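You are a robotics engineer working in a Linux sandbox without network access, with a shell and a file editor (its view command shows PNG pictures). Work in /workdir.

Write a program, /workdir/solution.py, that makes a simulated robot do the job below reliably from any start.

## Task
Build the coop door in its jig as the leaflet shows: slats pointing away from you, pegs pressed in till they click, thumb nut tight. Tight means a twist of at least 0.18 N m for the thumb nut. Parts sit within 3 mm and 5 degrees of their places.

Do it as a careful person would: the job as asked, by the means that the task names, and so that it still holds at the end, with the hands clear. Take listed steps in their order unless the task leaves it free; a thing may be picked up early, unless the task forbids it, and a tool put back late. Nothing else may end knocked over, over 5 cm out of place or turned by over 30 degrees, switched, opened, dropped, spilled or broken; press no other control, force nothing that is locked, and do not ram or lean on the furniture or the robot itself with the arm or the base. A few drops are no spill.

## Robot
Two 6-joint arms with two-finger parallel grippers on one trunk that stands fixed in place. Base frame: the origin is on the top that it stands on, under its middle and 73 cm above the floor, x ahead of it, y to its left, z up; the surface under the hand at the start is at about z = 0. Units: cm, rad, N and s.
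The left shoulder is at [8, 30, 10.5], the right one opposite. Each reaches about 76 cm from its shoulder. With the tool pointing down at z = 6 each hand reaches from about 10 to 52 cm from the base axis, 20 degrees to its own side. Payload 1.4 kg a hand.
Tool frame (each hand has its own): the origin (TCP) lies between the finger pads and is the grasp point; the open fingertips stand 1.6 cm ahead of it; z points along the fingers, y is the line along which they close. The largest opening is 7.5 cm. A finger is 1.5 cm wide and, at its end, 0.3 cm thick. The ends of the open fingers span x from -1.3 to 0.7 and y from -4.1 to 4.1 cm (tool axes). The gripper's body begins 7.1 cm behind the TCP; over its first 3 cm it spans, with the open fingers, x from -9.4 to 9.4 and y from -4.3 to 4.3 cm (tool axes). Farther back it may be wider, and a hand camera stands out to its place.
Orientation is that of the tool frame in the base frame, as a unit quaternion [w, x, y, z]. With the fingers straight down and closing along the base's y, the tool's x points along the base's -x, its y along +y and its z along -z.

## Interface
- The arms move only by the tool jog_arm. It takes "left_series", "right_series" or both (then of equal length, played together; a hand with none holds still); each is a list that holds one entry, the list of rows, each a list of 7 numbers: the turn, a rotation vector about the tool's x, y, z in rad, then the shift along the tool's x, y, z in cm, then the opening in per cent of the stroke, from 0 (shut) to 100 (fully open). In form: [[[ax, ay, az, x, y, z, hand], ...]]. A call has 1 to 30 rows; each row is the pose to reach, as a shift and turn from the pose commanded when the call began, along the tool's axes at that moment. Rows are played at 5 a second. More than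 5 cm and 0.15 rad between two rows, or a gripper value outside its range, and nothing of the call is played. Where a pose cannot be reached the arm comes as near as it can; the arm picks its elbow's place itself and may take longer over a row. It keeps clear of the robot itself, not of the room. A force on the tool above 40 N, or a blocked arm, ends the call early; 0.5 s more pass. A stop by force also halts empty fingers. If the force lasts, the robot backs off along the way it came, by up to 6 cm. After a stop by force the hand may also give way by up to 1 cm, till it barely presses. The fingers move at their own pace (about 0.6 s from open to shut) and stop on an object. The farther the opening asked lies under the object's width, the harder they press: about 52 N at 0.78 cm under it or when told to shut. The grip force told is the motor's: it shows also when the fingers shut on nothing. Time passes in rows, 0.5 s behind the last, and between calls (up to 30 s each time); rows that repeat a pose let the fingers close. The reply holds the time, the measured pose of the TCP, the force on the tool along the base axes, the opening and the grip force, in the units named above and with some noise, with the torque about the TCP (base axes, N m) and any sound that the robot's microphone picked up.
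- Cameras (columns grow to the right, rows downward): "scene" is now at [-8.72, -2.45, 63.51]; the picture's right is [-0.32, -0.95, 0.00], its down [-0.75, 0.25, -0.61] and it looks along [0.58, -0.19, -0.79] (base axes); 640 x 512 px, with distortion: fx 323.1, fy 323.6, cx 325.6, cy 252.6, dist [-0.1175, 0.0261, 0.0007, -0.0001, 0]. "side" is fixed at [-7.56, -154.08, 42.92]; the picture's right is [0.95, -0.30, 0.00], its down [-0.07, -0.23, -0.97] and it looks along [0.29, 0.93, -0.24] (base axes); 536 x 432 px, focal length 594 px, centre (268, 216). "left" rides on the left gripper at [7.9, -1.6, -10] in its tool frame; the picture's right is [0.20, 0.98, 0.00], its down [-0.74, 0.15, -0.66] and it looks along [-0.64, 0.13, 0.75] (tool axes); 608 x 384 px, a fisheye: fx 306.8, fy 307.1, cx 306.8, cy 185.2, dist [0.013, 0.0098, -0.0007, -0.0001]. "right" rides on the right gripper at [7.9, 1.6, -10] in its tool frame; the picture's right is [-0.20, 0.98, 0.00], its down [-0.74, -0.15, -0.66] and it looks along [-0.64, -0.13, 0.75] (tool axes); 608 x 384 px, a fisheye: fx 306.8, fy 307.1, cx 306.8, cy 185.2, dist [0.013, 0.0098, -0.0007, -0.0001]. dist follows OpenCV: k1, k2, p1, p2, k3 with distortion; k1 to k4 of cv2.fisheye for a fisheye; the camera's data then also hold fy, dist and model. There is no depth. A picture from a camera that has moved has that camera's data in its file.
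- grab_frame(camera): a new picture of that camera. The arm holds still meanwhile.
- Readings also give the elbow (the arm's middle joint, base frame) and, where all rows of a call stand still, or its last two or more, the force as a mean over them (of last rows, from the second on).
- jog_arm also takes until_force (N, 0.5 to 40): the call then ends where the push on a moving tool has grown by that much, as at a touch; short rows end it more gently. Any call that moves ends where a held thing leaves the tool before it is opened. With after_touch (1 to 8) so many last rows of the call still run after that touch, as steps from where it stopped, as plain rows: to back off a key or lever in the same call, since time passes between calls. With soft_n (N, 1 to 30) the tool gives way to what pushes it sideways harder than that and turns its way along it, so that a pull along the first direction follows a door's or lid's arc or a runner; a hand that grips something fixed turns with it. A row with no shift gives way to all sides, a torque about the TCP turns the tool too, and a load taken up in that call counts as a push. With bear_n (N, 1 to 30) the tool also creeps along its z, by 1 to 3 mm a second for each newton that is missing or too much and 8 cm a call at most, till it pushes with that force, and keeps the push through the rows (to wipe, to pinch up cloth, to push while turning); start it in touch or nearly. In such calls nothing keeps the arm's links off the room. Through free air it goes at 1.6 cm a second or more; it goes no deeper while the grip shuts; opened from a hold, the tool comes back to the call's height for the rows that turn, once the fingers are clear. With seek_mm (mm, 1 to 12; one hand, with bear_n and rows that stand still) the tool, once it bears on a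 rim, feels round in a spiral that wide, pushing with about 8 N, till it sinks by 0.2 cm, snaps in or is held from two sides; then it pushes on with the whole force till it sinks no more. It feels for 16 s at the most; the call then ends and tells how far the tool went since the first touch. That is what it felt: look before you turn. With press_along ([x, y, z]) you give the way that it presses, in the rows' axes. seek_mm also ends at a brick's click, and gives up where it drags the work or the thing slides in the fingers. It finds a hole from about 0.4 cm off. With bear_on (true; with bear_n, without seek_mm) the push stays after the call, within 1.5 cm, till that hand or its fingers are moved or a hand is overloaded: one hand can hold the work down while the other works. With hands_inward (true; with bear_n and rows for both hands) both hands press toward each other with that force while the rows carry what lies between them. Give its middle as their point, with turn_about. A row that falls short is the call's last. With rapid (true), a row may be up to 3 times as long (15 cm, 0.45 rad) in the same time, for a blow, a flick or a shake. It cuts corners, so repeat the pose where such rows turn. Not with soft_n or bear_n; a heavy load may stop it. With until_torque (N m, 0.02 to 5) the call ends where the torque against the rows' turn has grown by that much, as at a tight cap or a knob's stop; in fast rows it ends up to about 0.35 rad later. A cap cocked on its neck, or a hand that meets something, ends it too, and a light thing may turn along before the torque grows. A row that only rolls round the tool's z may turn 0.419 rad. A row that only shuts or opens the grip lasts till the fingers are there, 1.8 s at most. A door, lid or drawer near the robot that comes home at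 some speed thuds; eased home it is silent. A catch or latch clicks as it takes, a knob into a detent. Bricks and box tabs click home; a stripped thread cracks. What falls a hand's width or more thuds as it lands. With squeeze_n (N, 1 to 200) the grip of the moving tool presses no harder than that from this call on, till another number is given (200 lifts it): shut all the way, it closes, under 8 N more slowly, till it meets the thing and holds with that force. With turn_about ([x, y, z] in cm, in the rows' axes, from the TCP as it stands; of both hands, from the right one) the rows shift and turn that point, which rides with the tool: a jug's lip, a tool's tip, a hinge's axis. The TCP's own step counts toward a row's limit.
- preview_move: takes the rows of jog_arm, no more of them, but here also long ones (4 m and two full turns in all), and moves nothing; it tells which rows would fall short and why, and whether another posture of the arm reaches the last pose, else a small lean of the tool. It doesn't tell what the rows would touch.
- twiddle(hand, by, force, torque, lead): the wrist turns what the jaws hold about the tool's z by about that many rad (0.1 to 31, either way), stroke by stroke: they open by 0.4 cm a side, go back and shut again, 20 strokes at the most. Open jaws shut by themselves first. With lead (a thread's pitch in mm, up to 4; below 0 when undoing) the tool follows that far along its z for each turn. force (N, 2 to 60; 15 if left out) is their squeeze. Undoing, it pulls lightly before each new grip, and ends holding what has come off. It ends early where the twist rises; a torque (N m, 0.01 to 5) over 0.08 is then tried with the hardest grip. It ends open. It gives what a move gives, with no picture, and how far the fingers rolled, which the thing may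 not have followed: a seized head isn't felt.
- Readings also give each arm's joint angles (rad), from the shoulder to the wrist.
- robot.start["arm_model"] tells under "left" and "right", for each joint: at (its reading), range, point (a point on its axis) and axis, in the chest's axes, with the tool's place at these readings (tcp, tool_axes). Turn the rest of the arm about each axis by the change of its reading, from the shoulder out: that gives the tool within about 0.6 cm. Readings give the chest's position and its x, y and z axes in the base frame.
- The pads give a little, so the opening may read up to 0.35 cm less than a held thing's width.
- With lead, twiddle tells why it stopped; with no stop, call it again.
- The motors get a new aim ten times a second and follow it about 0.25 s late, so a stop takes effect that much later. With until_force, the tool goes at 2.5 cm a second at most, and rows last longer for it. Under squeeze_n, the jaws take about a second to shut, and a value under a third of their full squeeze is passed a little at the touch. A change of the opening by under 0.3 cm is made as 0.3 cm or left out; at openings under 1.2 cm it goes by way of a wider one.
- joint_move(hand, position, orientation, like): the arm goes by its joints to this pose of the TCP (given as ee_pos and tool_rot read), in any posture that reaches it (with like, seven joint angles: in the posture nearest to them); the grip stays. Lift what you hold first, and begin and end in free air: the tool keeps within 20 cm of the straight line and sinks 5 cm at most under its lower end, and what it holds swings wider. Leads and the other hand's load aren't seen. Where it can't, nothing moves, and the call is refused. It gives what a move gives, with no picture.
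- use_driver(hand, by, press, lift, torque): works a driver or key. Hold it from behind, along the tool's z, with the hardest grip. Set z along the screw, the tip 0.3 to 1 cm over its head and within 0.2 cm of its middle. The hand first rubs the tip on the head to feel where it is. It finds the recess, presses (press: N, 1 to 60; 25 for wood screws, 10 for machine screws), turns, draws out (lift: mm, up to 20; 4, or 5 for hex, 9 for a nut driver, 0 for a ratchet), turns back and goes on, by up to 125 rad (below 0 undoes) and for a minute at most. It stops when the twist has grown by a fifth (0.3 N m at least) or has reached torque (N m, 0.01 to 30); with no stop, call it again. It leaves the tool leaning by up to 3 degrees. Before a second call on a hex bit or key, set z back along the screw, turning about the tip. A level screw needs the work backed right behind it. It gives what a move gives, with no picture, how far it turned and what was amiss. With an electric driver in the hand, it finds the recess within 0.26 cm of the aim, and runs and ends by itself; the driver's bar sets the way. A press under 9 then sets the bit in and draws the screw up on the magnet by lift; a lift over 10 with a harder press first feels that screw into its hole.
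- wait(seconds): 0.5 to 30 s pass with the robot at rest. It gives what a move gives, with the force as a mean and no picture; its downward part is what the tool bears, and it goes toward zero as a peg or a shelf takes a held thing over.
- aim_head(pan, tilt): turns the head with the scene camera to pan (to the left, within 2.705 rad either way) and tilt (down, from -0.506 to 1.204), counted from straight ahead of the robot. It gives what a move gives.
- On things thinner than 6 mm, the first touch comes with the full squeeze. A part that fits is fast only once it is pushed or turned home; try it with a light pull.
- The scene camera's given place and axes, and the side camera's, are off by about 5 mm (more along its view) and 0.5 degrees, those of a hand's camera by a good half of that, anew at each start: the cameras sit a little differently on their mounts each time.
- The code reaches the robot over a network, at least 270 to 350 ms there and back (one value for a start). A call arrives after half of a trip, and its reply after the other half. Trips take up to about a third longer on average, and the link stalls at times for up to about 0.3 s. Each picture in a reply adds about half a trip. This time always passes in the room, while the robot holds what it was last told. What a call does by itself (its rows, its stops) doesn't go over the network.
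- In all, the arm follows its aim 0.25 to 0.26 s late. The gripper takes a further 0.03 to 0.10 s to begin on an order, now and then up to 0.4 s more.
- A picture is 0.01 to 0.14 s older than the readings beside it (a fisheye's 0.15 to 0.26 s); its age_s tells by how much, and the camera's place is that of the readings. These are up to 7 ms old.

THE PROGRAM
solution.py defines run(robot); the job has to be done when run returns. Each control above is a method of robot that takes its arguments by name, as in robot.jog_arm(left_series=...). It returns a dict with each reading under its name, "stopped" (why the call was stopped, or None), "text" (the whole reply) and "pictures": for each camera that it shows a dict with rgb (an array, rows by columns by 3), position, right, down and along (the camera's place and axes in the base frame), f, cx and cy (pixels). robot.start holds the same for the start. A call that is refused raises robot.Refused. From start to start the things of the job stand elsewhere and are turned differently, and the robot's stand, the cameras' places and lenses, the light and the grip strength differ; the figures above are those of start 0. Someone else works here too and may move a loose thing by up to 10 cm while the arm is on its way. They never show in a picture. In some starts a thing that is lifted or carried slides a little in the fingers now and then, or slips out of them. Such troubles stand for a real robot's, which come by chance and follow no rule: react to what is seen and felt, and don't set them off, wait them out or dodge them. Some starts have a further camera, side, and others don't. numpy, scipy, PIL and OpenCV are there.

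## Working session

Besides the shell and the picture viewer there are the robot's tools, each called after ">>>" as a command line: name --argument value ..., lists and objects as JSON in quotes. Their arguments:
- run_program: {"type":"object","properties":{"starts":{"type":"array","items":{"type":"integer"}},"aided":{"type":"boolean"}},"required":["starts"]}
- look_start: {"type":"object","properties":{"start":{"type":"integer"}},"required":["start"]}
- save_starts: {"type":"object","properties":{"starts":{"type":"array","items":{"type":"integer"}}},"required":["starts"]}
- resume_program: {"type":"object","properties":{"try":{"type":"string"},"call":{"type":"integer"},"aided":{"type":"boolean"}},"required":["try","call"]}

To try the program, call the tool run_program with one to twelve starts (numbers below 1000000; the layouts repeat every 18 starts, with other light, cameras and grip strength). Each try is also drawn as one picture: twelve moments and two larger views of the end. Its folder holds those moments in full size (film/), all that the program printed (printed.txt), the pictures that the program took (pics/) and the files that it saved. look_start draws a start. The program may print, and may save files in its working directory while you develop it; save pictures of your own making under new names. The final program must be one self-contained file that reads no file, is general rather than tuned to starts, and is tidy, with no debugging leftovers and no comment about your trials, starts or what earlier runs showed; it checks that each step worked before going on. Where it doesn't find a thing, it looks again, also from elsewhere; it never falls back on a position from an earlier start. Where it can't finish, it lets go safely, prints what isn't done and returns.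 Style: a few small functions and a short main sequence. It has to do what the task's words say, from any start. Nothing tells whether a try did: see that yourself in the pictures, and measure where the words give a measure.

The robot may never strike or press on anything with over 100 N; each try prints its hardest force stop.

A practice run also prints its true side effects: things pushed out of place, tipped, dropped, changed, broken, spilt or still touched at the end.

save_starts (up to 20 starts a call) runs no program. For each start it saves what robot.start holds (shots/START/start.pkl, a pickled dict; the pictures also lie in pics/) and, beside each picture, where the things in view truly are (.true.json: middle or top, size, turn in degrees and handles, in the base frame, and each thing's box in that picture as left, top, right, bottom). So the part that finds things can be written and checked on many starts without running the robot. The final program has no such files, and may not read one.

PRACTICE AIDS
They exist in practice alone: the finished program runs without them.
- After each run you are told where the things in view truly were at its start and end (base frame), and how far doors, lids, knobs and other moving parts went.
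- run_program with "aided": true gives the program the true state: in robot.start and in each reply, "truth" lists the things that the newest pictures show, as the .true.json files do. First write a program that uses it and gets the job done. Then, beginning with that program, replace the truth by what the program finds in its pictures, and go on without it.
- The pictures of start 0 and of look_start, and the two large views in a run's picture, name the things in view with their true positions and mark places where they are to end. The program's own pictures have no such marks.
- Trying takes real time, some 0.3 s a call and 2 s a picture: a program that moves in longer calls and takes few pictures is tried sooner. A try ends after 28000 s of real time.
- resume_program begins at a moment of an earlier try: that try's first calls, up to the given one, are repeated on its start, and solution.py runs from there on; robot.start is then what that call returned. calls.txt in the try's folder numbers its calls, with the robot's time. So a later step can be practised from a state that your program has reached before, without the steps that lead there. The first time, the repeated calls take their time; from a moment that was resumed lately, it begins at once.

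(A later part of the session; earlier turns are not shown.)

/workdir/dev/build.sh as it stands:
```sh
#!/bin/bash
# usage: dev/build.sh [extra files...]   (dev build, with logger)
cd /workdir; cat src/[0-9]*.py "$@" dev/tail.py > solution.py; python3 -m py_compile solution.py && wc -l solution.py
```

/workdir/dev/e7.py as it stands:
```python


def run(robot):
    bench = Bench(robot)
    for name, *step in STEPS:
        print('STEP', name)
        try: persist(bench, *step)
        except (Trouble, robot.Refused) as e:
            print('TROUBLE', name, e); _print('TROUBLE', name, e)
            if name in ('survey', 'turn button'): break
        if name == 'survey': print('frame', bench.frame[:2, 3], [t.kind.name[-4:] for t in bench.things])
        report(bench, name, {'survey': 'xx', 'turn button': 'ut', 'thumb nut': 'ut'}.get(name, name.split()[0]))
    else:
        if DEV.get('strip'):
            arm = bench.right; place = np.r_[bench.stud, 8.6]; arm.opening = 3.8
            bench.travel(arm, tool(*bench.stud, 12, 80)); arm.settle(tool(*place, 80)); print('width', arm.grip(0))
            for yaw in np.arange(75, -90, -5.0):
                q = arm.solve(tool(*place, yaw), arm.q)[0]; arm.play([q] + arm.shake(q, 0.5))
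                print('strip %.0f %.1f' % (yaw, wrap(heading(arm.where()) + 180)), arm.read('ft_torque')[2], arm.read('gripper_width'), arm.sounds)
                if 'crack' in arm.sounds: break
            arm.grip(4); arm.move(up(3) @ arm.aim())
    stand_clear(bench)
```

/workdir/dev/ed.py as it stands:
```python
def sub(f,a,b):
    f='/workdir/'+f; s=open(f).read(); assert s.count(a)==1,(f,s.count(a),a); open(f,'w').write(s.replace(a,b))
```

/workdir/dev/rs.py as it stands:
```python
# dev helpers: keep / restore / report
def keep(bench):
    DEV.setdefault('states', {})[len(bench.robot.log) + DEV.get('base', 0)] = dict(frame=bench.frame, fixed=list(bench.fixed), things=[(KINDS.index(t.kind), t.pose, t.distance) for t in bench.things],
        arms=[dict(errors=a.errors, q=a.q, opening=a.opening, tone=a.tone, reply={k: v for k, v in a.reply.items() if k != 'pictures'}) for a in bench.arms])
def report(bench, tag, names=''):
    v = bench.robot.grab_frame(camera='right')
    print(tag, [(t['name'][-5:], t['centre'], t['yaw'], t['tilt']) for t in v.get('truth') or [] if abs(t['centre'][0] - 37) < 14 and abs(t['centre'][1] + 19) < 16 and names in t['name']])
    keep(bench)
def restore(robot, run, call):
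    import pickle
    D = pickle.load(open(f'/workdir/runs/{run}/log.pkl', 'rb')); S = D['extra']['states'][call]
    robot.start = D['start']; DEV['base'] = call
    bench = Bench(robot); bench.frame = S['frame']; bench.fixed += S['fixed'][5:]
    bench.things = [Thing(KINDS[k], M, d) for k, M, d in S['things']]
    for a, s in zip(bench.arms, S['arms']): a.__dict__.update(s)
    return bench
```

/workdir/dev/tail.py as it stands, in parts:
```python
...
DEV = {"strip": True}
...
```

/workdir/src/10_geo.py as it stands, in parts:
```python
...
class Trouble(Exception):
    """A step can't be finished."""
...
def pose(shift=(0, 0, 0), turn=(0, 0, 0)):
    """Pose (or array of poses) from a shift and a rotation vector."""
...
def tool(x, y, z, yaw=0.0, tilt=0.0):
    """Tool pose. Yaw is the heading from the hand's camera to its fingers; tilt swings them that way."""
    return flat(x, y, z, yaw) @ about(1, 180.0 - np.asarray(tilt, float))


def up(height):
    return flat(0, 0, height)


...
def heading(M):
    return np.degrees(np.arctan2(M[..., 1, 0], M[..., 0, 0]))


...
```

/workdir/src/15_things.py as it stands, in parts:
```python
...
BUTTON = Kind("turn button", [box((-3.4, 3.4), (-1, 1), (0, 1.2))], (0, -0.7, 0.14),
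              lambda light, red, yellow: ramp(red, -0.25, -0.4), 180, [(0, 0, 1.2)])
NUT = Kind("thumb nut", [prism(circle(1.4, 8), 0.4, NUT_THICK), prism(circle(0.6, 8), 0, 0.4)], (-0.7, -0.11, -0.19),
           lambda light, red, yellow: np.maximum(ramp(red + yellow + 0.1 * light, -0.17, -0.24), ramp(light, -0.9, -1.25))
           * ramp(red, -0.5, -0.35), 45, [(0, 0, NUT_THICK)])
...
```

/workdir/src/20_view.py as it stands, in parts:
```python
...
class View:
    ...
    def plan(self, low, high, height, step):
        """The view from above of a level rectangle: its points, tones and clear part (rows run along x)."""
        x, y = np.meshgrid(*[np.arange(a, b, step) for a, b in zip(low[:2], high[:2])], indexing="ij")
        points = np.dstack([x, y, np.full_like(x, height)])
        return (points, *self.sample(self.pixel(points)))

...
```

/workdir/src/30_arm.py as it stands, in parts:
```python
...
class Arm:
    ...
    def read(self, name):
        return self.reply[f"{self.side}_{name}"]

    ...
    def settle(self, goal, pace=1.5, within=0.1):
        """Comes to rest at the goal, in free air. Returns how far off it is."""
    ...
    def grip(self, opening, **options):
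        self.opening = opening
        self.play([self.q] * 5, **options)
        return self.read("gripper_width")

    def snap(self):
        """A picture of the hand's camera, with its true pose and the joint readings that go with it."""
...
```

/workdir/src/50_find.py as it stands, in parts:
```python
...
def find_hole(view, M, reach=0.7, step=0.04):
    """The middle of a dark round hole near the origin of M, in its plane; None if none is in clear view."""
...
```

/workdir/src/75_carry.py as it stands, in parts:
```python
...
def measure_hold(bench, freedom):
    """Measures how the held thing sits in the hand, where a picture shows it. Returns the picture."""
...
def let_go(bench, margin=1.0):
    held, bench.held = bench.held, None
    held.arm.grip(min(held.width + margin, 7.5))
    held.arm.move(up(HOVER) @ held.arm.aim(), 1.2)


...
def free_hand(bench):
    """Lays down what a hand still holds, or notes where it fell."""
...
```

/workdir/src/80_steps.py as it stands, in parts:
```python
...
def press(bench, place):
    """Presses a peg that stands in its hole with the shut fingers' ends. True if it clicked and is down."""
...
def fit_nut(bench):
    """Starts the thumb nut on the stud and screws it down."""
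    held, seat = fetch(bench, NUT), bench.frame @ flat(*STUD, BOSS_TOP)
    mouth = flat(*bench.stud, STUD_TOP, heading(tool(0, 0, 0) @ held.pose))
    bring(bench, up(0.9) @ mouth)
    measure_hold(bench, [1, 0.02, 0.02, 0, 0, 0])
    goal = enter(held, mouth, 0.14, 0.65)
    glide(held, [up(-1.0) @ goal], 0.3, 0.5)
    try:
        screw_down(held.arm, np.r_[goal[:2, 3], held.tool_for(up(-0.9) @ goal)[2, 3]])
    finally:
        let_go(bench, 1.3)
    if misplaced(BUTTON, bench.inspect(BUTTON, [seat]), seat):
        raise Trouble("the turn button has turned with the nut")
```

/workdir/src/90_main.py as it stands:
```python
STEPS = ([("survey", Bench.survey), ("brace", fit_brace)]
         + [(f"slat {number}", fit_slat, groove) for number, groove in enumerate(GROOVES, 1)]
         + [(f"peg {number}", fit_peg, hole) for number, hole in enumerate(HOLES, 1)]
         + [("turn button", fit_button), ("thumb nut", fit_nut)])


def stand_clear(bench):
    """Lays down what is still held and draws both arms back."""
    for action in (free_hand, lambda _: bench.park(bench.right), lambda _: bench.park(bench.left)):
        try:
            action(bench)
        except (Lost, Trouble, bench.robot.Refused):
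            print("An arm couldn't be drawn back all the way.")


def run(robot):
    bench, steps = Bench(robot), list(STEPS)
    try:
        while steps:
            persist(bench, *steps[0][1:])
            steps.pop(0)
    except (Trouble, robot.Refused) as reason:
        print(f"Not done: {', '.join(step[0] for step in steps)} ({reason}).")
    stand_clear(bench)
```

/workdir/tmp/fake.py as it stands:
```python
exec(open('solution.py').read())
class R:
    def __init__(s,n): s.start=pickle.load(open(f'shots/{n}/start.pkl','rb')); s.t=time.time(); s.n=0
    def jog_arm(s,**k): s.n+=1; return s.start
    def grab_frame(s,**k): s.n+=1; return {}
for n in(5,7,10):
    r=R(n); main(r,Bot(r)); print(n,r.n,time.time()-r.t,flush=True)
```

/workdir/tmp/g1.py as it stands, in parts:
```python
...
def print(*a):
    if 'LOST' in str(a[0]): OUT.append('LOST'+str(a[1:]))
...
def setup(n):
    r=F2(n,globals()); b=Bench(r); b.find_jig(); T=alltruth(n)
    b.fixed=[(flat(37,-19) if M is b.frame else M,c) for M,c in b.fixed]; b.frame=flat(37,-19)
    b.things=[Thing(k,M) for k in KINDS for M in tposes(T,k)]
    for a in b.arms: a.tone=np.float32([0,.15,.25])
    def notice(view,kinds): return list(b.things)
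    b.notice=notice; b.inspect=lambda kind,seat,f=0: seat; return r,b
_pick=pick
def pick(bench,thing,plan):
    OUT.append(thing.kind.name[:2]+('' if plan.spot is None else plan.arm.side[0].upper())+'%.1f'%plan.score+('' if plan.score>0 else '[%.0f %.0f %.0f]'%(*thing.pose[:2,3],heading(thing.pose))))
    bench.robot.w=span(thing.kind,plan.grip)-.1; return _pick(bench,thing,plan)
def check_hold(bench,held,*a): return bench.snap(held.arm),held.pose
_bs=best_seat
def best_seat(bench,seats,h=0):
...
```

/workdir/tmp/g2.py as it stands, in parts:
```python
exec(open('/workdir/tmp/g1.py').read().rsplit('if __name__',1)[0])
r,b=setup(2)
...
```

```bash
cd /workdir && export OMP_NUM_THREADS=1 && python3 - <<'E'
exec(open('dev/ed.py').read())
sub('src/80_steps.py','''        let_go(bench, 1.3)
''','''        let_go(bench, 1.3)
    bench.fixed.append((up(BUTTON.height) @ seat, NUT.points))
''')
sub('tmp/g1.py',"b.inspect=lambda kind,seat,f=0: seat","b.inspect=lambda kind,g: g[0]")
sub('tmp/g1.py',"def check_hold(bench,held,*a): return bench.snap(held.arm),held.pose","def measure_hold(bench,*a): bench.held.seen=True\ndef find_hole(view,M,*a): return M[:3,3]")
sub('tmp/g1.py',"+('' if plan.score>0 else '[%.0f %.0f %.0f]'%(*thing.pose[:2,3],heading(thing.pose))))","+('' if plan.score>0.2 else '[%.0f %.0f %.0f g%.0f l%.0f t%.0f]'%(*thing.pose[:2,3],heading(thing.pose),np.degrees(np.arctan2(-plan.grip[0,1],plan.grip[1,1])),np.degrees(np.arcsin(plan.grip[2,1])),np.degrees(np.arccos(-plan.grip[2,2])))))")
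E
(python3 tmp/g1.py 0 3 6 7 10 11 1 2 4 > tmp/o1.txt 2>&1 & python3 tmp/g1.py 14 8 16 17 5 9 12 13 15 > tmp/o2.txt 2>&1; wait); cat tmp/o1.txt tmp/o2.txt | sed -E 's/ (sl|br|pe|tu|th)(1\.0|0\.[5-9])//g; s/ slL[01]\.[0-9]//g' | cut -c1-330
```

```text
Traceback (most recent call last):
  File "/workdir/tmp/g1.py", line 38, in <module>
    for st in STEPS[1:]: persist(b,*st[1:])
                         ^^^^^^^
NameError: name 'persist' is not defined
Traceback (most recent call last):
  File "/workdir/tmp/g1.py", line 38, in <module>
    for st in STEPS[1:]: persist(b,*st[1:])
                         ^^^^^^^
NameError: name 'persist' is not defined
```

```bash
cd /workdir && export OMP_NUM_THREADS=1 && python3 - <<'E'
s=open('src/90_main.py').read().lstrip('\n')
open('src/90_main.py','w').write('''

# ---------------------------------------------------------------- the job

def persist(bench, step, *args):
    """Does a step, anew where it miscarries."""
    for _ in range(6):
        try:
            free_hand(bench)
            return step(bench, *args)
        except Lost:
            print('   LOST', _tb.format_exc().split('\\n')[-5:-3])      # DEV
    raise Trouble("it keeps going wrong")


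'''+s)
E
(python3 tmp/g1.py 0 3 6 7 10 11 1 2 4 > tmp/o1.txt 2>&1 & python3 tmp/g1.py 14 8 16 17 5 9 12 13 15 > tmp/o2.txt 2>&1; wait); cat tmp/o1.txt tmp/o2.txt | sed -E 's/ (sl|br|pe|tu|th)(1\.0|0\.[5-9])//g; s/ slL[01]\.[0-9]//g' | cut -c1-330
```

```text
0 144 15s Trouble("a peg doesn't click home")
3 156 18s peR0.8 Trouble("a peg doesn't click home")
6 157 17s sl0.3 Trouble("a peg doesn't click home")
7 144 12s Trouble("a peg doesn't click home")
10 154 17s peR0.8 Trouble("a peg doesn't click home")
11 145 11s Trouble("a peg doesn't click home")
1 145 11s Trouble("a peg doesn't click home")
2 145 12s Trouble("a peg doesn't click home")
4 167 19s slR0.9 Trouble("a peg doesn't click home")
14 145 17s Trouble("a peg doesn't click home")
8 156 15s Trouble("a peg doesn't click home")
16 145 14s pe0.3 Trouble("a peg doesn't click home")
17 146 12s Trouble("a peg doesn't click home")
5 146 12s Trouble("a peg doesn't click home")
9 144 12s Trouble("a peg doesn't click home")
12 144 13s Trouble("a peg doesn't click home")
13 157 15s Trouble("a peg doesn't click home")
15 155 15s slR1.0 Trouble("a peg doesn't click home")
```

```bash
cd /workdir && export OMP_NUM_THREADS=1 && python3 - <<'E'
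exec(open('dev/ed.py').read())
sub('tmp/g1.py',"_bs=best_seat","_press=press\ndef press(*a): _press(*a); return True\n_bs=best_seat")
E
(python3 tmp/g1.py 0 3 6 7 10 11 1 2 4 > tmp/o1.txt 2>&1 & python3 tmp/g1.py 14 8 16 17 5 9 12 13 15 > tmp/o2.txt 2>&1; wait); cat tmp/o1.txt tmp/o2.txt | sed -E 's/ (sl|br|pe|tu|th)(1\.0|0\.[5-9])//g; s/ slL[01]\.[0-9]//g' | cut -c1-330
```

```text
0 327 28s pe0.3 peR0.9 peR0.9 peR0.9 peR-0.3[28 -39 -8 g-90 l0 t0] thR0.9
3 358 40s peR0.8 peR0.9 peR0.9 peR0.9 peR0.5 peR0.9 peR-0.4[19 -35 -116 g180 l0 t15] peR-0.5[20 -29 83 g-0 l0 t15]
6 362 32s sl0.3 peR0.9 peR0.9 peR0.8 peR0.8 peR0.8 peR0.6 peR-0.3[43 -38 173 g180 l0 t0]
7 347 36s peR0.9 peR0.9 peR0.8 peR0.9 peR0.8 peR0.8 peR-1.1[28 -38 -56 g-40 l0 t0]
10 354 40s peR0.8 peR0.9 peR0.9 peR0.9 peR0.9 peR0.9 peR0.9 peR-0.1[39 -38 159 g180 l0 t0]
11 348 35s peR0.9 peR0.9 peR0.5 peR0.9 peR0.9 peR-0.2[42 -39 -7 g-90 l0 t0] thR0.9
1 330 28s peR0.9 peR0.6 peR0.7 peR0.8 peR0.2
2 349 42s peR0.9 peR0.9 peR0.9 peR0.9 peR-0.4[19 -36 -105 g180 l0 t15] peR-0.8[18 -26 -134 g140 l-20 t25] thR0.9
4 388 44s slR0.9 peR0.9 peR0.9 peR0.9 peR0.9 peR0.7 peR0.9 peR0.9 tuR0.9 thR0.9
14 337 29s peR0.9 peR0.9 peR0.3 peR0.3 peR-0.7[27 -64 -92 g-0 l0 t0] thR0.9
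8 349 31s pe0.4 peR0.9 peR0.9 peR0.9 peR0.9 peR0.8 peR0.1[28 -40 -43 g-40 l0 t0]
16 327 28s pe0.3 peR0.7 peR0.9 peR0.5 peR0.2 peR-0.7[27 -39 -115 g20 l0 t0]
17 332 21s peR0.9 peR0.9 peR0.9 peR0.6 tuR0.2[55 -70 -134 g90 l0 t44]
5 332 24s peR0.9 peR0.9 peR0.9 peR0.9 thR0.9
9 348 29s peR0.9 peR0.9 peR0.9 peR0.9 peR0.8 peR0.5 tuR0.9
12 338 30s peR0.9 peR0.8 peR0.9 peR0.9 peR0.2 thR0.9
13 358 33s peR0.9 peR0.4 peR0.8 peR0.8 peR0.8 peR0.7 tuR0.9
15 368 43s slR1.0 peR0.9 peR0.9 peR0.8 peR0.8 peR0.9 peR0.8 peR0.2 thR0.9
```

```bash
cd /workdir && python3 - <<'E'
exec(open('dev/ed.py').read())
sub('dev/e7.py',"arm.opening = 3.8","arm.opening = 4.8; bench.fixed.pop()")
sub('dev/e7.py',"tool(*bench.stud, 12, 80))","tool(*bench.stud, 12, 90), settle=True)")
sub('dev/e7.py',"arm.settle(tool(*place, 80))","arm.settle(tool(*place, 90))")
sub('dev/e7.py',"np.arange(75, -90, -5.0)","np.arange(85, -90, -5.0)")
sub('dev/e7.py',"if name in ('survey', 'turn button'): break","DEV['bad'] = DEV.get('bad', 0) + 1\n            if name in ('survey', 'turn button') or DEV['bad'] > 1: break")
E
dev/build.sh dev/rs.py dev/e7.py
```

```text
1515 solution.py
```

>>> run_program --starts '[18,21,24,25,28,29,32,20,34,26,22,35]' --aided true

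```text
start 18: the program ran to its end; ended at 1176 s after 314 calls; force stops 0; side effects: none; picture: runs/022_start18/film.png
truly, at the start (base frame, cm): pointed brace middle [37.0, -43.5, 0.8], turned 0.0 degrees; pointed slat middle [37.5, 4.8, 0.6], turned -86.0 degrees; pointed slat middle [34.4, 14.0, 0.6], turned -94.0 degrees; pointed slat middle [29.9, 23.9, 0.6], turned -86.0 degrees; pointed slat middle [42.9, 32.5, 0.6], turned -86.0 degrees; turn button middle [47.3, -49.6, 0.6], turned -75.0 degrees; wooden peg middle [39.4, -61.5, 0.7], turned 19.0 degrees; wooden peg middle [39.3, -52.5, 0.7], turned -15.0 degrees; wooden peg middle [16.3, -46.4, 0.7], turned 130.0 degrees; wooden peg middle [42.8, -72.2, 0.7], turned 4.0 degrees; wooden peg middle [30.2, -69.8, 0.7], turned -55.0 degrees; wooden peg middle [28.1, -38.7, 0.7], turned -8.0 degrees; wooden peg middle [22.0, -70.3, 0.7], turned 36.0 degrees; wooden peg middle [7.8, -49.1, 0.7], turned -22.0 degrees; thumb nut middle [46.9, -63.0, 0.8], turned 51.0 degrees; peg block middle [28.0, -57.5, 1.1], turned -90.0 degrees
truly, at the end (base frame, cm): pointed brace middle [39.2, -43.7, 0.8], turned 5.0 degrees; pointed slat middle [37.5, 4.8, 0.6], turned -86.0 degrees; pointed slat middle [37.9, -26.2, 4.3], turned -89.0 degrees; pointed slat middle [38.1, -20.0, 4.3], turned -89.0 degrees; pointed slat middle [42.9, 32.5, 0.6], turned -86.0 degrees; turn button middle [47.3, -49.6, 0.6], turned -75.0 degrees; wooden peg middle [39.4, -61.5, 0.7], turned 19.0 degrees; wooden peg middle [39.3, -52.5, 0.7], turned -15.0 degrees; wooden peg middle [16.3, -46.4, 0.7], turned 130.0 degrees; wooden peg middle [42.8, -72.2, 0.7], turned 4.0 degrees; wooden peg middle [30.2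, -69.8, 0.7], turned -55.0 degrees; wooden peg middle [28.1, -38.7, 0.7], turned -8.0 degrees; wooden peg middle [22.0, -70.3, 0.7], turned 36.0 degrees; wooden peg middle [7.8, -49.1, 0.7], turned -22.0 degrees; thumb nut middle [46.9, -63.0, 0.8], turned 51.0 degrees; peg block middle [28.0, -57.5, 1.1], turned -90.0 degrees
TROUBLE brace it keeps going wrong
TROUBLE slat 2 the slat isn't to be seen at its place
calls 314 cpu 62

start 21: the program ran to its end; ended at 1209 s after 362 calls; force stops 0; side effects: none; picture: runs/022_start21/film.png
truly, at the start (base frame, cm): pointed brace middle [29.2, -42.4, 0.8], turned 4.0 degrees; pointed slat middle [34.1, 5.3, 0.6], turned -90.0 degrees; pointed slat middle [37.7, 14.2, 0.6], turned -88.0 degrees; pointed slat middle [24.3, 22.2, 0.6], turned -88.0 degrees; pointed slat middle [45.1, 33.8, 0.6], turned -77.0 degrees; turn button middle [39.3, -51.5, 0.6], turned 121.0 degrees; wooden peg middle [41.0, -63.7, 0.7], turned 147.0 degrees; wooden peg middle [8.2, -44.9, 0.7], turned -120.0 degrees; wooden peg middle [9.5, -55.1, 0.7], turned 94.0 degrees; wooden peg middle [56.1, -47.1, 0.7], turned -162.0 degrees; wooden peg middle [19.5, -29.4, 0.7], turned 83.0 degrees; wooden peg middle [18.6, -35.1, 0.7], turned -116.0 degrees; wooden peg middle [48.0, -64.2, 0.7], turned -129.0 degrees; wooden peg middle [26.3, -71.6, 0.7], turned 161.0 degrees; thumb nut middle [46.5, -58.8, 0.8], turned 107.0 degrees; peg block middle [28.0, -57.5, 1.1], turned -90.0 degrees
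truly, at the end (base frame, cm): pointed brace middle [37.1, -19.2, 2.5], turned -58.0 degrees; pointed slat middle [37.2, -28.4, 4.0], turned -90.0 degrees; pointed slat middle [37.1, -22.1, 4.0], turned -90.0 degrees; pointed slat middle [37.2, -16.0, 4.0], turned -90.0 degrees; pointed slat middle [37.0, -9.7, 4.0], turned -90.0 degrees; turn button middle [39.3, -51.5, 0.6], turned 121.0 degrees; wooden peg middle [41.0, -63.7, 0.7], turned 147.0 degrees; wooden peg middle [15.7, -50.6, 0.7], turned 42.0 degrees; wooden peg middle [9.5, -55.1, 0.7], turned 94.0 degrees; wooden peg middle [52.9, -38.0, 0.7], turned -170.0 degrees; wooden peg middle [19.5, -29.4, 0.7], turned 83.0 degrees; wooden peg middle [18.6, -35.1, 0.7], turned -116.0 degrees; wooden peg middle [48.0, -64.2, 0.7], turned -129.0 degrees; wooden peg middle [26.3, -71.6, 0.7], turned 161.0 degrees; thumb nut middle [46.5, -58.8, 0.8], turned 107.0 degrees; peg block middle [28.0, -57.5, 1.1], turned -90.0 degrees
TROUBLE peg 1 a peg doesn't click home
TROUBLE peg 2 it keeps going wrong
calls 362 cpu 56

start 24: the program ran to its end; ended at 2849 s after 802 calls; force stops 1, the hardest at 42 N; side effects: door knob is still touched; picture: runs/022_start24/film.png
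truly, at the start (base frame, cm): pointed brace middle [53.4, -47.9, 0.8], turned 8.0 degrees; pointed slat middle [38.2, 2.9, 0.6], turned -95.0 degrees; pointed slat middle [30.4, 12.3, 0.6], turned 93.0 degrees; pointed slat middle [44.5, 20.2, 0.6], turned -88.0 degrees; pointed slat middle [31.8, 31.3, 0.6], turned -102.0 degrees; turn button middle [15.0, -39.5, 0.6], turned -84.0 degrees; wooden peg middle [34.0, -44.9, 0.7], turned -51.0 degrees; wooden peg middle [52.1, -54.4, 0.7], turned 91.0 degrees; wooden peg middle [37.5, -63.1, 0.7], turned 106.0 degrees; wooden peg middle [43.3, -38.5, 0.7], turned 173.0 degrees; wooden peg middle [40.4, -71.4, 0.7], turned 162.0 degrees; wooden peg middle [34.4, -75.3, 0.7], turned -143.0 degrees; wooden peg middle [53.6, -65.0, 0.7], turned -22.0 degrees; wooden peg middle [9.9, -44.4, 0.7], turned 75.0 degrees; thumb nut middle [42.2, -56.8, 0.8], turned 121.0 degrees; peg block middle [28.0, -57.5, 1.1], turned -90.0 degrees
truly, at the end (base frame, cm): pointed brace middle [37.0, -19.1, 2.5], turned -58.0 degrees; pointed slat middle [37.1, -9.7, 4.0], turned -90.0 degrees; pointed slat middle [37.0, -28.2, 4.0], turned -90.0 degrees; pointed slat middle [37.1, -22.1, 4.0], turned -90.0 degrees; pointed slat middle [37.1, -16.0, 4.0], turned -90.0 degrees; turn button middle [36.9, -33.1, 5.4], turned -91.0 degrees; wooden peg middle [46.5, -22.1, 4.0], turned -155.0 degrees; wooden peg middle [46.5, -9.7, 4.0], turned 152.0 degrees; wooden peg middle [27.4, -28.3, 4.0], turned -105.0 degrees; wooden peg middle [43.3, -38.5, 0.7], turned 173.0 degrees; wooden peg middle [27.5, -22.1, 4.0], turned 157.0 degrees; wooden peg middle [27.5, -15.9, 4.0], turned 106.0 degrees; wooden peg middle [46.4, -28.3, 4.0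], turned -106.0 degrees; wooden peg middle [46.5, -15.9, 4.0], turned -45.0 degrees; thumb nut middle [36.9, -33.0, 6.8], turned 8.0 degrees; door frame middle [37.0, -19.0, 4.3], turned -90.0 degrees
TROUBLE peg 8 it keeps going wrong
CRASH Lost()
calls 802 cpu 107

start 25: the program ran to its end; ended at 2810 s after 805 calls; force stops 0; side effects: none; picture: runs/022_start25/film.png
truly, at the start (base frame, cm): pointed brace middle [37.3, -43.9, 0.8], turned 3.0 degrees; pointed slat middle [34.1, 6.5, 0.6], turned -88.0 degrees; pointed slat middle [39.1, 13.8, 0.6], turned -90.0 degrees; pointed slat middle [37.1, 21.3, 0.6], turned -92.0 degrees; pointed slat middle [47.1, 30.1, 0.6], turned 93.0 degrees; turn button middle [14.3, -42.8, 0.6], turned -94.0 degrees; wooden peg middle [37.3, -57.2, 0.7], turned 29.0 degrees; wooden peg middle [36.7, -73.7, 0.7], turned 164.0 degrees; wooden peg middle [42.7, -68.6, 0.7], turned -22.0 degrees; wooden peg middle [28.3, -38.4, 0.6], turned -56.0 degrees; wooden peg middle [50.2, -58.6, 0.7], turned 127.0 degrees; wooden peg middle [5.4, -54.2, 0.7], turned 140.0 degrees; wooden peg middle [45.2, -50.1, 0.7], turned 34.0 degrees; wooden peg middle [15.2, -55.0, 0.7], turned -76.0 degrees; thumb nut middle [42.6, -55.5, 0.8], turned 179.0 degrees; peg block middle [28.0, -57.5, 1.1], turned -90.0 degrees
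truly, at the end (base frame, cm): pointed brace middle [37.0, -19.0, 2.5], turned -58.0 degrees; pointed slat middle [37.1, -28.2, 4.0], turned -90.0 degrees; pointed slat middle [37.1, -22.0, 4.0], turned -90.0 degrees; pointed slat middle [37.1, -15.9, 4.0], turned -90.0 degrees; pointed slat middle [37.1, -9.7, 4.0], turned -90.0 degrees; turn button middle [37.1, -32.9, 5.4], turned -91.0 degrees; wooden peg middle [46.5, -15.9, 4.0], turned 112.0 degrees; wooden peg middle [27.5, -15.8, 4.0], turned -172.0 degrees; wooden peg middle [27.5, -22.0, 4.0], turned 140.0 degrees; wooden peg middle [28.3, -38.4, 0.6], turned -55.0 degrees; wooden peg middle [46.5, -9.7, 4.0], turned 109.0 degrees; wooden peg middle [27.5, -28.2, 4.0], turned -112.0 degrees; wooden peg middle [46.5, -22.1, 4.0], turned -91.0 degrees; wooden peg middle [46.5, -28.3, 4.0], turned -97.0 degrees; thumb nut middle [37.0, -32.9, 6.8], turned 15.0 degrees; door frame middle [37.0, -18.9, 4.3], turned -90.0 degrees
TROUBLE peg 8 no peg is to be found
CRASH Lost()
calls 805 cpu 96

start 28: the program ran to its end; ended at 981 s after 267 calls; force stops 0; side effects: none; picture: runs/022_start28/film.png
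truly, at the start (base frame, cm): pointed brace middle [38.2, -44.2, 0.8], turned 1.0 degrees; pointed slat middle [35.7, 4.7, 0.6], turned -93.0 degrees; pointed slat middle [36.4, 13.4, 0.6], turned -89.0 degrees; pointed slat middle [33.4, 22.1, 0.6], turned -91.0 degrees; pointed slat middle [47.1, 33.4, 0.6], turned 81.0 degrees; turn button middle [13.5, -41.6, 0.6], turned 147.0 degrees; wooden peg middle [39.3, -38.5, 0.7], turned 159.0 degrees; wooden peg middle [44.3, -51.7, 0.7], turned 75.0 degrees; wooden peg middle [47.3, -39.3, 0.7], turned 126.0 degrees; wooden peg middle [31.1, -68.8, 0.7], turned -147.0 degrees; wooden peg middle [19.7, -57.5, 0.7], turned 102.0 degrees; wooden peg middle [36.1, -51.7, 0.7], turned -13.0 degrees; wooden peg middle [37.2, -63.7, 0.7], turned -44.0 degrees; wooden peg middle [14.2, -56.9, 0.7], turned 64.0 degrees; thumb nut middle [25.0, -75.2, 0.8], turned 83.0 degrees; peg block middle [28.0, -57.5, 1.1], turned -90.0 degrees
truly, at the end (base frame, cm): pointed brace middle [13.1, -4.9, 0.8], turned 90.0 degrees; pointed slat middle [37.0, -28.3, 4.0], turned -90.0 degrees; pointed slat middle [37.2, -22.1, 4.0], turned -90.0 degrees; pointed slat middle [33.4, 22.1, 0.6], turned -91.0 degrees; pointed slat middle [47.1, 33.4, 0.6], turned 81.0 degrees; turn button middle [13.5, -41.6, 0.6], turned 147.0 degrees; wooden peg middle [39.3, -38.5, 0.7], turned 159.0 degrees; wooden peg middle [44.3, -51.7, 0.7], turned 75.0 degrees; wooden peg middle [47.3, -39.3, 0.7], turned 126.0 degrees; wooden peg middle [31.1, -68.8, 0.7], turned -147.0 degrees; wooden peg middle [19.7, -57.5, 0.7], turned 102.0 degrees; wooden peg middle [36.1, -51.7, 0.7], turned -13.0 degrees; wooden peg middle [37.2, -63.7, 0.7], turned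 -44.0 degrees; wooden peg middle [14.2, -56.9, 0.7], turned 64.0 degrees; thumb nut middle [25.0, -75.2, 0.8], turned 83.0 degrees; peg block middle [28.0, -57.5, 1.1], turned -90.0 degrees
TROUBLE brace it keeps going wrong
TROUBLE slat 3 the slat is out of reach
calls 267 cpu 49

start 29: the program ran to its end; ended at 1416 s after 432 calls; force stops 0; side effects: none; picture: runs/022_start29/film.png
truly, at the start (base frame, cm): pointed brace middle [31.1, -43.6, 0.8], turned -180.0 degrees; pointed slat middle [29.9, 5.1, 0.6], turned -92.0 degrees; pointed slat middle [34.1, 13.0, 0.6], turned -88.0 degrees; pointed slat middle [54.0, 23.0, 0.6], turned -92.0 degrees; pointed slat middle [28.2, 33.0, 0.6], turned -80.0 degrees; turn button middle [40.2, -63.0, 0.6], turned 9.0 degrees; wooden peg middle [33.9, -69.3, 0.7], turned 172.0 degrees; wooden peg middle [46.0, -67.9, 0.7], turned -127.0 degrees; wooden peg middle [45.7, -49.2, 0.7], turned 87.0 degrees; wooden peg middle [12.2, -48.0, 0.7], turned -17.0 degrees; wooden peg middle [14.3, -68.9, 0.7], turned 139.0 degrees; wooden peg middle [49.0, -54.6, 0.7], turned -35.0 degrees; wooden peg middle [41.9, -38.7, 0.7], turned -7.0 degrees; wooden peg middle [11.4, -58.5, 0.7], turned 160.0 degrees; thumb nut middle [51.7, -64.4, 0.8], turned 11.0 degrees; peg block middle [28.0, -57.5, 1.1], turned -90.0 degrees
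truly, at the end (base frame, cm): pointed brace middle [37.0, -19.1, 2.5], turned 122.0 degrees; pointed slat middle [37.1, -28.3, 4.0], turned -90.0 degrees; pointed slat middle [37.1, -22.1, 4.0], turned -90.0 degrees; pointed slat middle [37.1, -15.9, 4.0], turned -90.0 degrees; pointed slat middle [37.0, -9.8, 4.0], turned -90.0 degrees; turn button middle [40.2, -63.0, 0.6], turned 9.0 degrees; wooden peg middle [33.9, -69.3, 0.7], turned 172.0 degrees; wooden peg middle [26.0, -41.5, 0.7], turned -79.0 degrees; wooden peg middle [46.5, -16.0, 4.0], turned 105.0 degrees; wooden peg middle [46.5, -22.2, 4.0], turned -97.0 degrees; wooden peg middle [14.3, -68.9, 0.7], turned 139.0 degrees; wooden peg middle [46.5, -28.4, 4.0], turned -105.0 degrees; wooden peg middle [41.9, -38.7, 0.7], turned -7.0 degrees; wooden peg middle [46.5, -9.8, 4.0], turned 25.0 degrees; thumb nut middle [51.7, -64.4, 0.8], turned 11.0 degrees; peg block middle [28.0, -57.5, 1.1], turned -90.0 degrees
TROUBLE peg 5 it keeps going wrong
TROUBLE peg 6 it keeps going wrong
calls 432 cpu 63

start 32: the program ran to its end; ended at 1665 s after 506 calls; force stops 1, the hardest at 40 N; side effects: none; picture: runs/022_start32/film.png
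truly, at the start (base frame, cm): pointed brace middle [41.0, -42.8, 0.8], turned 0.0 degrees; pointed slat middle [37.7, 5.3, 0.6], turned -94.0 degrees; pointed slat middle [34.9, 13.7, 0.6], turned -89.0 degrees; pointed slat middle [27.4, 22.7, 0.6], turned -80.0 degrees; pointed slat middle [38.0, 34.0, 0.6], turned -90.0 degrees; turn button middle [22.5, -44.5, 0.6], turned -166.0 degrees; wooden peg middle [53.3, -66.7, 0.7], turned -30.0 degrees; wooden peg middle [47.5, -71.4, 0.7], turned 63.0 degrees; wooden peg middle [43.7, -48.1, 0.7], turned 98.0 degrees; wooden peg middle [27.4, -63.8, 0.7], turned -92.0 degrees; wooden peg middle [39.2, -59.0, 0.6], turned -95.0 degrees; wooden peg middle [15.8, -52.4, 0.7], turned 130.0 degrees; wooden peg middle [55.0, -50.9, 0.7], turned -30.0 degrees; wooden peg middle [29.5, -49.0, 0.7], turned -39.0 degrees; thumb nut middle [51.5, -58.3, 0.8], turned 149.0 degrees; peg block middle [32.6, -61.9, 1.1], turned -95.0 degrees
truly, at the end (base frame, cm): pointed brace middle [37.0, -19.1, 2.5], turned -58.0 degrees; pointed slat middle [37.0, -28.2, 4.0], turned -90.0 degrees; pointed slat middle [37.1, -22.0, 4.0], turned -90.0 degrees; pointed slat middle [37.1, -15.9, 4.0], turned -90.0 degrees; pointed slat middle [38.1, -9.8, 4.0], turned -90.0 degrees; turn button middle [22.5, -44.5, 0.6], turned -166.0 degrees; wooden peg middle [46.5, -15.9, 4.0], turned -92.0 degrees; wooden peg middle [27.5, -15.9, 4.0], turned 85.0 degrees; wooden peg middle [47.8, -10.1, 5.5], turned 100.0 degrees; wooden peg middle [27.4, -63.8, 0.7], turned -92.0 degrees; wooden peg middle [27.5, -22.1, 4.0], turned -56.0 degrees; wooden peg middle [27.5, -28.3, 4.0], turned 165.0 degrees; wooden peg middle [46.5, -22.1, 4.0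], turned -88.0 degrees; wooden peg middle [46.5, -28.3, 4.0], turned -104.0 degrees; thumb nut middle [51.5, -58.3, 0.8], turned 149.0 degrees; peg block middle [32.7, -61.9, 1.1], turned -95.0 degrees
TROUBLE peg 4 a peg doesn't click home
TROUBLE peg 8 it keeps going wrong
calls 506 cpu 74

start 20: the program ran to its end; ended at 1604 s after 474 calls; force stops 0; side effects: none; picture: runs/022_start20/film.png
truly, at the start (base frame, cm): pointed brace middle [46.3, -43.5, 0.8], turned 2.0 degrees; pointed slat middle [33.0, 6.4, 0.6], turned -88.0 degrees; pointed slat middle [29.4, 16.6, 0.6], turned -82.0 degrees; pointed slat middle [38.0, 37.8, 0.6], turned 91.0 degrees; pointed slat middle [34.9, 26.9, 0.6], turned -86.0 degrees; turn button middle [23.3, -73.0, 0.6], turned -154.0 degrees; wooden peg middle [54.8, -54.5, 0.7], turned -14.0 degrees; wooden peg middle [19.0, -35.6, 0.7], turned -105.0 degrees; wooden peg middle [13.7, -63.6, 0.7], turned 152.0 degrees; wooden peg middle [19.5, -64.3, 0.7], turned 101.0 degrees; wooden peg middle [47.3, -66.8, 0.7], turned -73.0 degrees; wooden peg middle [18.5, -26.0, 0.7], turned -134.0 degrees; wooden peg middle [6.6, -46.6, 0.7], turned 166.0 degrees; wooden peg middle [36.3, -49.5, 0.7], turned 138.0 degrees; thumb nut middle [36.4, -69.2, 0.8], turned -76.0 degrees; door frame middle [37.0, -19.0, 4.3], turned -90.0 degrees
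truly, at the end (base frame, cm): pointed brace middle [36.8, -39.8, 0.8], turned 0.0 degrees; pointed slat middle [37.1, -28.2, 4.0], turned -90.0 degrees; pointed slat middle [37.1, -22.0, 4.0], turned -90.0 degrees; pointed slat middle [37.2, -9.6, 4.0], turned -90.0 degrees; pointed slat middle [37.2, -15.8, 4.0], turned -90.0 degrees; turn button middle [23.3, -73.0, 0.6], turned -154.0 degrees; wooden peg middle [46.5, -28.3, 4.0], turned -99.0 degrees; wooden peg middle [20.7, -45.8, 0.6], turned -71.0 degrees; wooden peg middle [27.5, -28.2, 4.0], turned -147.0 degrees; wooden peg middle [27.5, -22.0, 4.0], turned 165.0 degrees; wooden peg middle [46.5, -22.1, 4.0], turned -93.0 degrees; wooden peg middle [18.5, -26.0, 0.7], turned -134.0 degrees; wooden peg middle [46.5, -9.7, 4.0], turned 85.0 degrees; wooden peg middle [46.5, -15.9, 4.0], turned -156.0 degrees; thumb nut middle [36.4, -69.2, 0.8], turned -76.0 degrees; peg block middle [28.0, -57.5, 1.1], turned -90.0 degrees
TROUBLE brace the brace is out of reach
TROUBLE peg 7 it keeps going wrong
calls 474 cpu 80

start 34: the program ran to its end; ended at 1603 s after 446 calls; force stops 0; side effects: none; picture: runs/022_start34/film.png
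truly, at the start (base frame, cm): pointed brace middle [44.6, -43.1, 0.8], turned -1.0 degrees; pointed slat middle [33.5, 5.8, 0.6], turned -93.0 degrees; pointed slat middle [39.2, 12.9, 0.6], turned -90.0 degrees; pointed slat middle [32.6, 21.7, 0.6], turned 96.0 degrees; pointed slat middle [36.2, 33.7, 0.6], turned 80.0 degrees; turn button middle [40.4, -53.3, 0.6], turned -37.0 degrees; wooden peg middle [19.5, -64.2, 0.7], turned -11.0 degrees; wooden peg middle [30.4, -69.2, 0.7], turned 174.0 degrees; wooden peg middle [56.4, -57.7, 0.7], turned -38.0 degrees; wooden peg middle [25.7, -42.3, 0.7], turned 167.0 degrees; wooden peg middle [26.7, -38.7, 0.6], turned -115.0 degrees; wooden peg middle [14.3, -23.8, 0.7], turned -5.0 degrees; wooden peg middle [47.8, -71.2, 0.7], turned -115.0 degrees; wooden peg middle [49.0, -50.1, 0.7], turned -107.0 degrees; thumb nut middle [39.0, -62.2, 0.8], turned -154.0 degrees; peg block middle [28.0, -57.5, 1.1], turned -90.0 degrees
truly, at the end (base frame, cm): pointed brace middle [12.8, -3.5, 0.8], turned 90.0 degrees; pointed slat middle [37.2, -28.3, 4.0], turned -90.0 degrees; pointed slat middle [37.2, -22.1, 4.0], turned -90.0 degrees; pointed slat middle [37.1, -15.9, 4.0], turned -90.0 degrees; pointed slat middle [37.1, -9.7, 4.0], turned -90.0 degrees; turn button middle [40.4, -53.3, 0.6], turned -37.0 degrees; wooden peg middle [19.5, -64.2, 0.7], turned -11.0 degrees; wooden peg middle [30.4, -69.2, 0.7], turned 174.0 degrees; wooden peg middle [54.2, -25.6, 0.8], turned 98.0 degrees; wooden peg middle [25.7, -42.3, 0.7], turned 167.0 degrees; wooden peg middle [26.7, -38.7, 0.6], turned -115.0 degrees; wooden peg middle [14.3, -23.8, 0.7], turned -5.0 degrees; wooden peg middle [47.8, -71.2, 0.7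], turned -115.0 degrees; wooden peg middle [46.6, -28.4, 4.0], turned -113.0 degrees; thumb nut middle [39.0, -62.2, 0.8], turned -154.0 degrees; peg block middle [28.0, -57.5, 1.1], turned -90.0 degrees
TROUBLE brace it keeps going wrong
TROUBLE peg 2 a peg doesn't click home
calls 446 cpu 65

start 26: the program ran to its end; ended at 2607 s after 740 calls; force stops 0; side effects: none; picture: runs/022_start26/film.png
truly, at the start (base frame, cm): pointed brace middle [50.1, -59.2, 0.8], turned -89.0 degrees; pointed slat middle [46.5, 3.6, 0.6], turned -92.0 degrees; pointed slat middle [42.1, 12.6, 0.6], turned -94.0 degrees; pointed slat middle [37.6, 22.6, 0.6], turned 89.0 degrees; pointed slat middle [26.6, 30.9, 0.6], turned -87.0 degrees; turn button middle [12.0, -66.1, 0.6], turned 153.0 degrees; wooden peg middle [43.1, -47.2, 0.7], turned 179.0 degrees; wooden peg middle [32.3, -43.7, 0.7], turned 12.0 degrees; wooden peg middle [16.7, -52.8, 0.7], turned -111.0 degrees; wooden peg middle [34.4, -70.2, 0.7], turned -170.0 degrees; wooden peg middle [37.9, -57.2, 0.7], turned 0.0 degrees; wooden peg middle [18.7, -63.7, 0.7], turned 138.0 degrees; wooden peg middle [28.5, -39.5, 0.7], turned -43.0 degrees; wooden peg middle [20.1, -42.3, 0.7], turned -176.0 degrees; thumb nut middle [38.1, -40.1, 0.8], turned 54.0 degrees; peg block middle [28.0, -57.5, 1.1], turned -90.0 degrees
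truly, at the end (base frame, cm): pointed brace middle [56.3, -63.3, 0.8], turned -89.0 degrees; pointed slat middle [37.2, -28.4, 4.0], turned -90.0 degrees; pointed slat middle [37.2, -22.2, 4.0], turned -90.0 degrees; pointed slat middle [37.1, -16.0, 4.0], turned -90.0 degrees; pointed slat middle [37.1, -9.8, 4.0], turned -90.0 degrees; turn button middle [37.0, -33.1, 5.4], turned -90.0 degrees; wooden peg middle [46.5, -15.9, 4.0], turned 134.0 degrees; wooden peg middle [46.6, -28.3, 4.0], turned -93.0 degrees; wooden peg middle [27.6, -28.4, 4.0], turned -12.0 degrees; wooden peg middle [27.5, -16.0, 4.0], turned 162.0 degrees; wooden peg middle [46.5, -22.1, 4.0], turned 115.0 degrees; wooden peg middle [27.5, -22.2, 4.0], turned 155.0 degrees; wooden peg middle [27.5, -9.8, 4.0], turned 141.0 degrees; wooden peg middle [46.5, -9.7, 4.0], turned -47.0 degrees; thumb nut middle [37.1, -33.0, 6.8], turned -112.0 degrees; peg block middle [28.0, -57.5, 1.1], turned -90.0 degrees
TROUBLE brace the brace is out of reach
TROUBLE thumb nut the thumb nut isn't on its stud
calls 740 cpu 85

start 22: the program ran to its end; ended at 3008 s after 858 calls; force stops 1, the hardest at 43 N; side effects: none; picture: runs/022_start22/film.png
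truly, at the start (base frame, cm): pointed brace middle [37.0, -43.5, 0.8], turned 0.0 degrees; pointed slat middle [36.0, 4.3, 0.6], turned 86.0 degrees; pointed slat middle [43.2, 12.7, 0.6], turned -89.0 degrees; pointed slat middle [39.4, 21.9, 0.6], turned -94.0 degrees; pointed slat middle [41.7, 34.7, 0.6], turned -68.0 degrees; turn button middle [48.2, -57.4, 0.6], turned 133.0 degrees; wooden peg middle [40.6, -59.3, 0.7], turned -46.0 degrees; wooden peg middle [61.8, -46.4, 0.7], turned 128.0 degrees; wooden peg middle [41.9, -48.0, 0.7], turned 23.0 degrees; wooden peg middle [35.4, -49.5, 0.7], turned -167.0 degrees; wooden peg middle [33.4, -40.5, 0.7], turned 176.0 degrees; wooden peg middle [8.7, -44.1, 0.7], turned -154.0 degrees; wooden peg middle [18.4, -44.2, 0.7], turned -44.0 degrees; wooden peg middle [15.9, -58.4, 0.7], turned -144.0 degrees; thumb nut middle [33.6, -73.1, 0.8], turned -134.0 degrees; peg block middle [28.0, -57.5, 1.1], turned -90.0 degrees
truly, at the end (base frame, cm): pointed brace middle [15.6, -11.5, 0.8], turned 90.0 degrees; pointed slat middle [37.1, -28.3, 4.0], turned -90.0 degrees; pointed slat middle [37.1, -22.1, 4.0], turned -90.0 degrees; pointed slat middle [37.1, -15.9, 4.0], turned -90.0 degrees; pointed slat middle [37.2, -9.8, 4.0], turned -90.0 degrees; turn button middle [37.0, -33.1, 5.4], turned 90.0 degrees; wooden peg middle [46.5, -22.1, 4.0], turned -88.0 degrees; wooden peg middle [27.5, -22.1, 4.0], turned 97.0 degrees; wooden peg middle [46.5, -15.9, 4.0], turned 102.0 degrees; wooden peg middle [46.5, -9.7, 4.0], turned -45.0 degrees; wooden peg middle [46.4, -28.3, 4.0], turned 65.0 degrees; wooden peg middle [27.5, -15.9, 4.0], turned -158.0 degrees; wooden peg middle [27.4, -28.3, 4.0],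 turned -116.0 degrees; wooden peg middle [27.5, -9.7, 4.0], turned 134.0 degrees; thumb nut middle [36.9, -33.0, 6.8], turned 135.0 degrees; door frame middle [37.0, -19.0, 4.3], turned -90.0 degrees
TROUBLE brace it keeps going wrong
CRASH Lost()
calls 858 cpu 94

start 35: the program ran to its end; ended at 2688 s after 767 calls; force stops 0; side effects: none; picture: runs/022_start35/film.png
truly, at the start (base frame, cm): pointed brace middle [54.7, -51.4, 0.8], turned -48.0 degrees; pointed slat middle [34.2, 5.0, 0.6], turned -87.0 degrees; pointed slat middle [23.9, 13.0, 0.6], turned 89.0 degrees; pointed slat middle [56.9, 17.6, 0.6], turned 94.0 degrees; pointed slat middle [37.7, 31.4, 0.6], turned -115.0 degrees; turn button middle [54.9, -69.7, 0.6], turned 136.0 degrees; wooden peg middle [16.5, -23.7, 0.7], turned -95.0 degrees; wooden peg middle [39.3, -52.6, 0.7], turned 164.0 degrees; wooden peg middle [15.8, -58.1, 0.7], turned 114.0 degrees; wooden peg middle [24.2, -44.0, 0.7], turned 6.0 degrees; wooden peg middle [40.3, -64.0, 0.7], turned -103.0 degrees; wooden peg middle [39.1, -71.7, 0.7], turned -135.0 degrees; wooden peg middle [12.2, -71.7, 0.7], turned -116.0 degrees; wooden peg middle [17.9, -69.4, 0.7], turned -12.0 degrees; thumb nut middle [15.3, -40.4, 0.8], turned 44.0 degrees; peg block middle [28.0, -57.5, 1.1], turned -90.0 degrees
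truly, at the end (base frame, cm): pointed brace middle [54.9, -51.3, 0.8], turned -48.0 degrees; pointed slat middle [37.1, -28.2, 4.0], turned -90.0 degrees; pointed slat middle [37.1, -22.1, 4.0], turned -90.0 degrees; pointed slat middle [37.1, -15.9, 4.0], turned -90.0 degrees; pointed slat middle [37.2, -9.7, 4.0], turned -90.0 degrees; turn button middle [37.0, -33.0, 5.4], turned 90.0 degrees; wooden peg middle [27.5, -28.2, 4.0], turned -58.0 degrees; wooden peg middle [27.5, -22.0, 4.0], turned -173.0 degrees; wooden peg middle [27.5, -15.8, 4.0], turned 146.0 degrees; wooden peg middle [46.5, -28.3, 4.0], turned -97.0 degrees; wooden peg middle [46.5, -22.1, 4.0], turned 127.0 degrees; wooden peg middle [27.5, -9.6, 4.0], turned 125.0 degrees; wooden peg middle [46.5, -9.7, 4.0], turned 138.0 degrees; wooden peg middle [46.5, -15.9, 4.0], turned 118.0 degrees; thumb nut middle [37.0, -32.9, 6.8], turned -41.0 degrees; door frame middle [37.0, -18.9, 4.3], turned -90.0 degrees
TROUBLE brace it keeps going wrong
CRASH Lost()
calls 767 cpu 77
```

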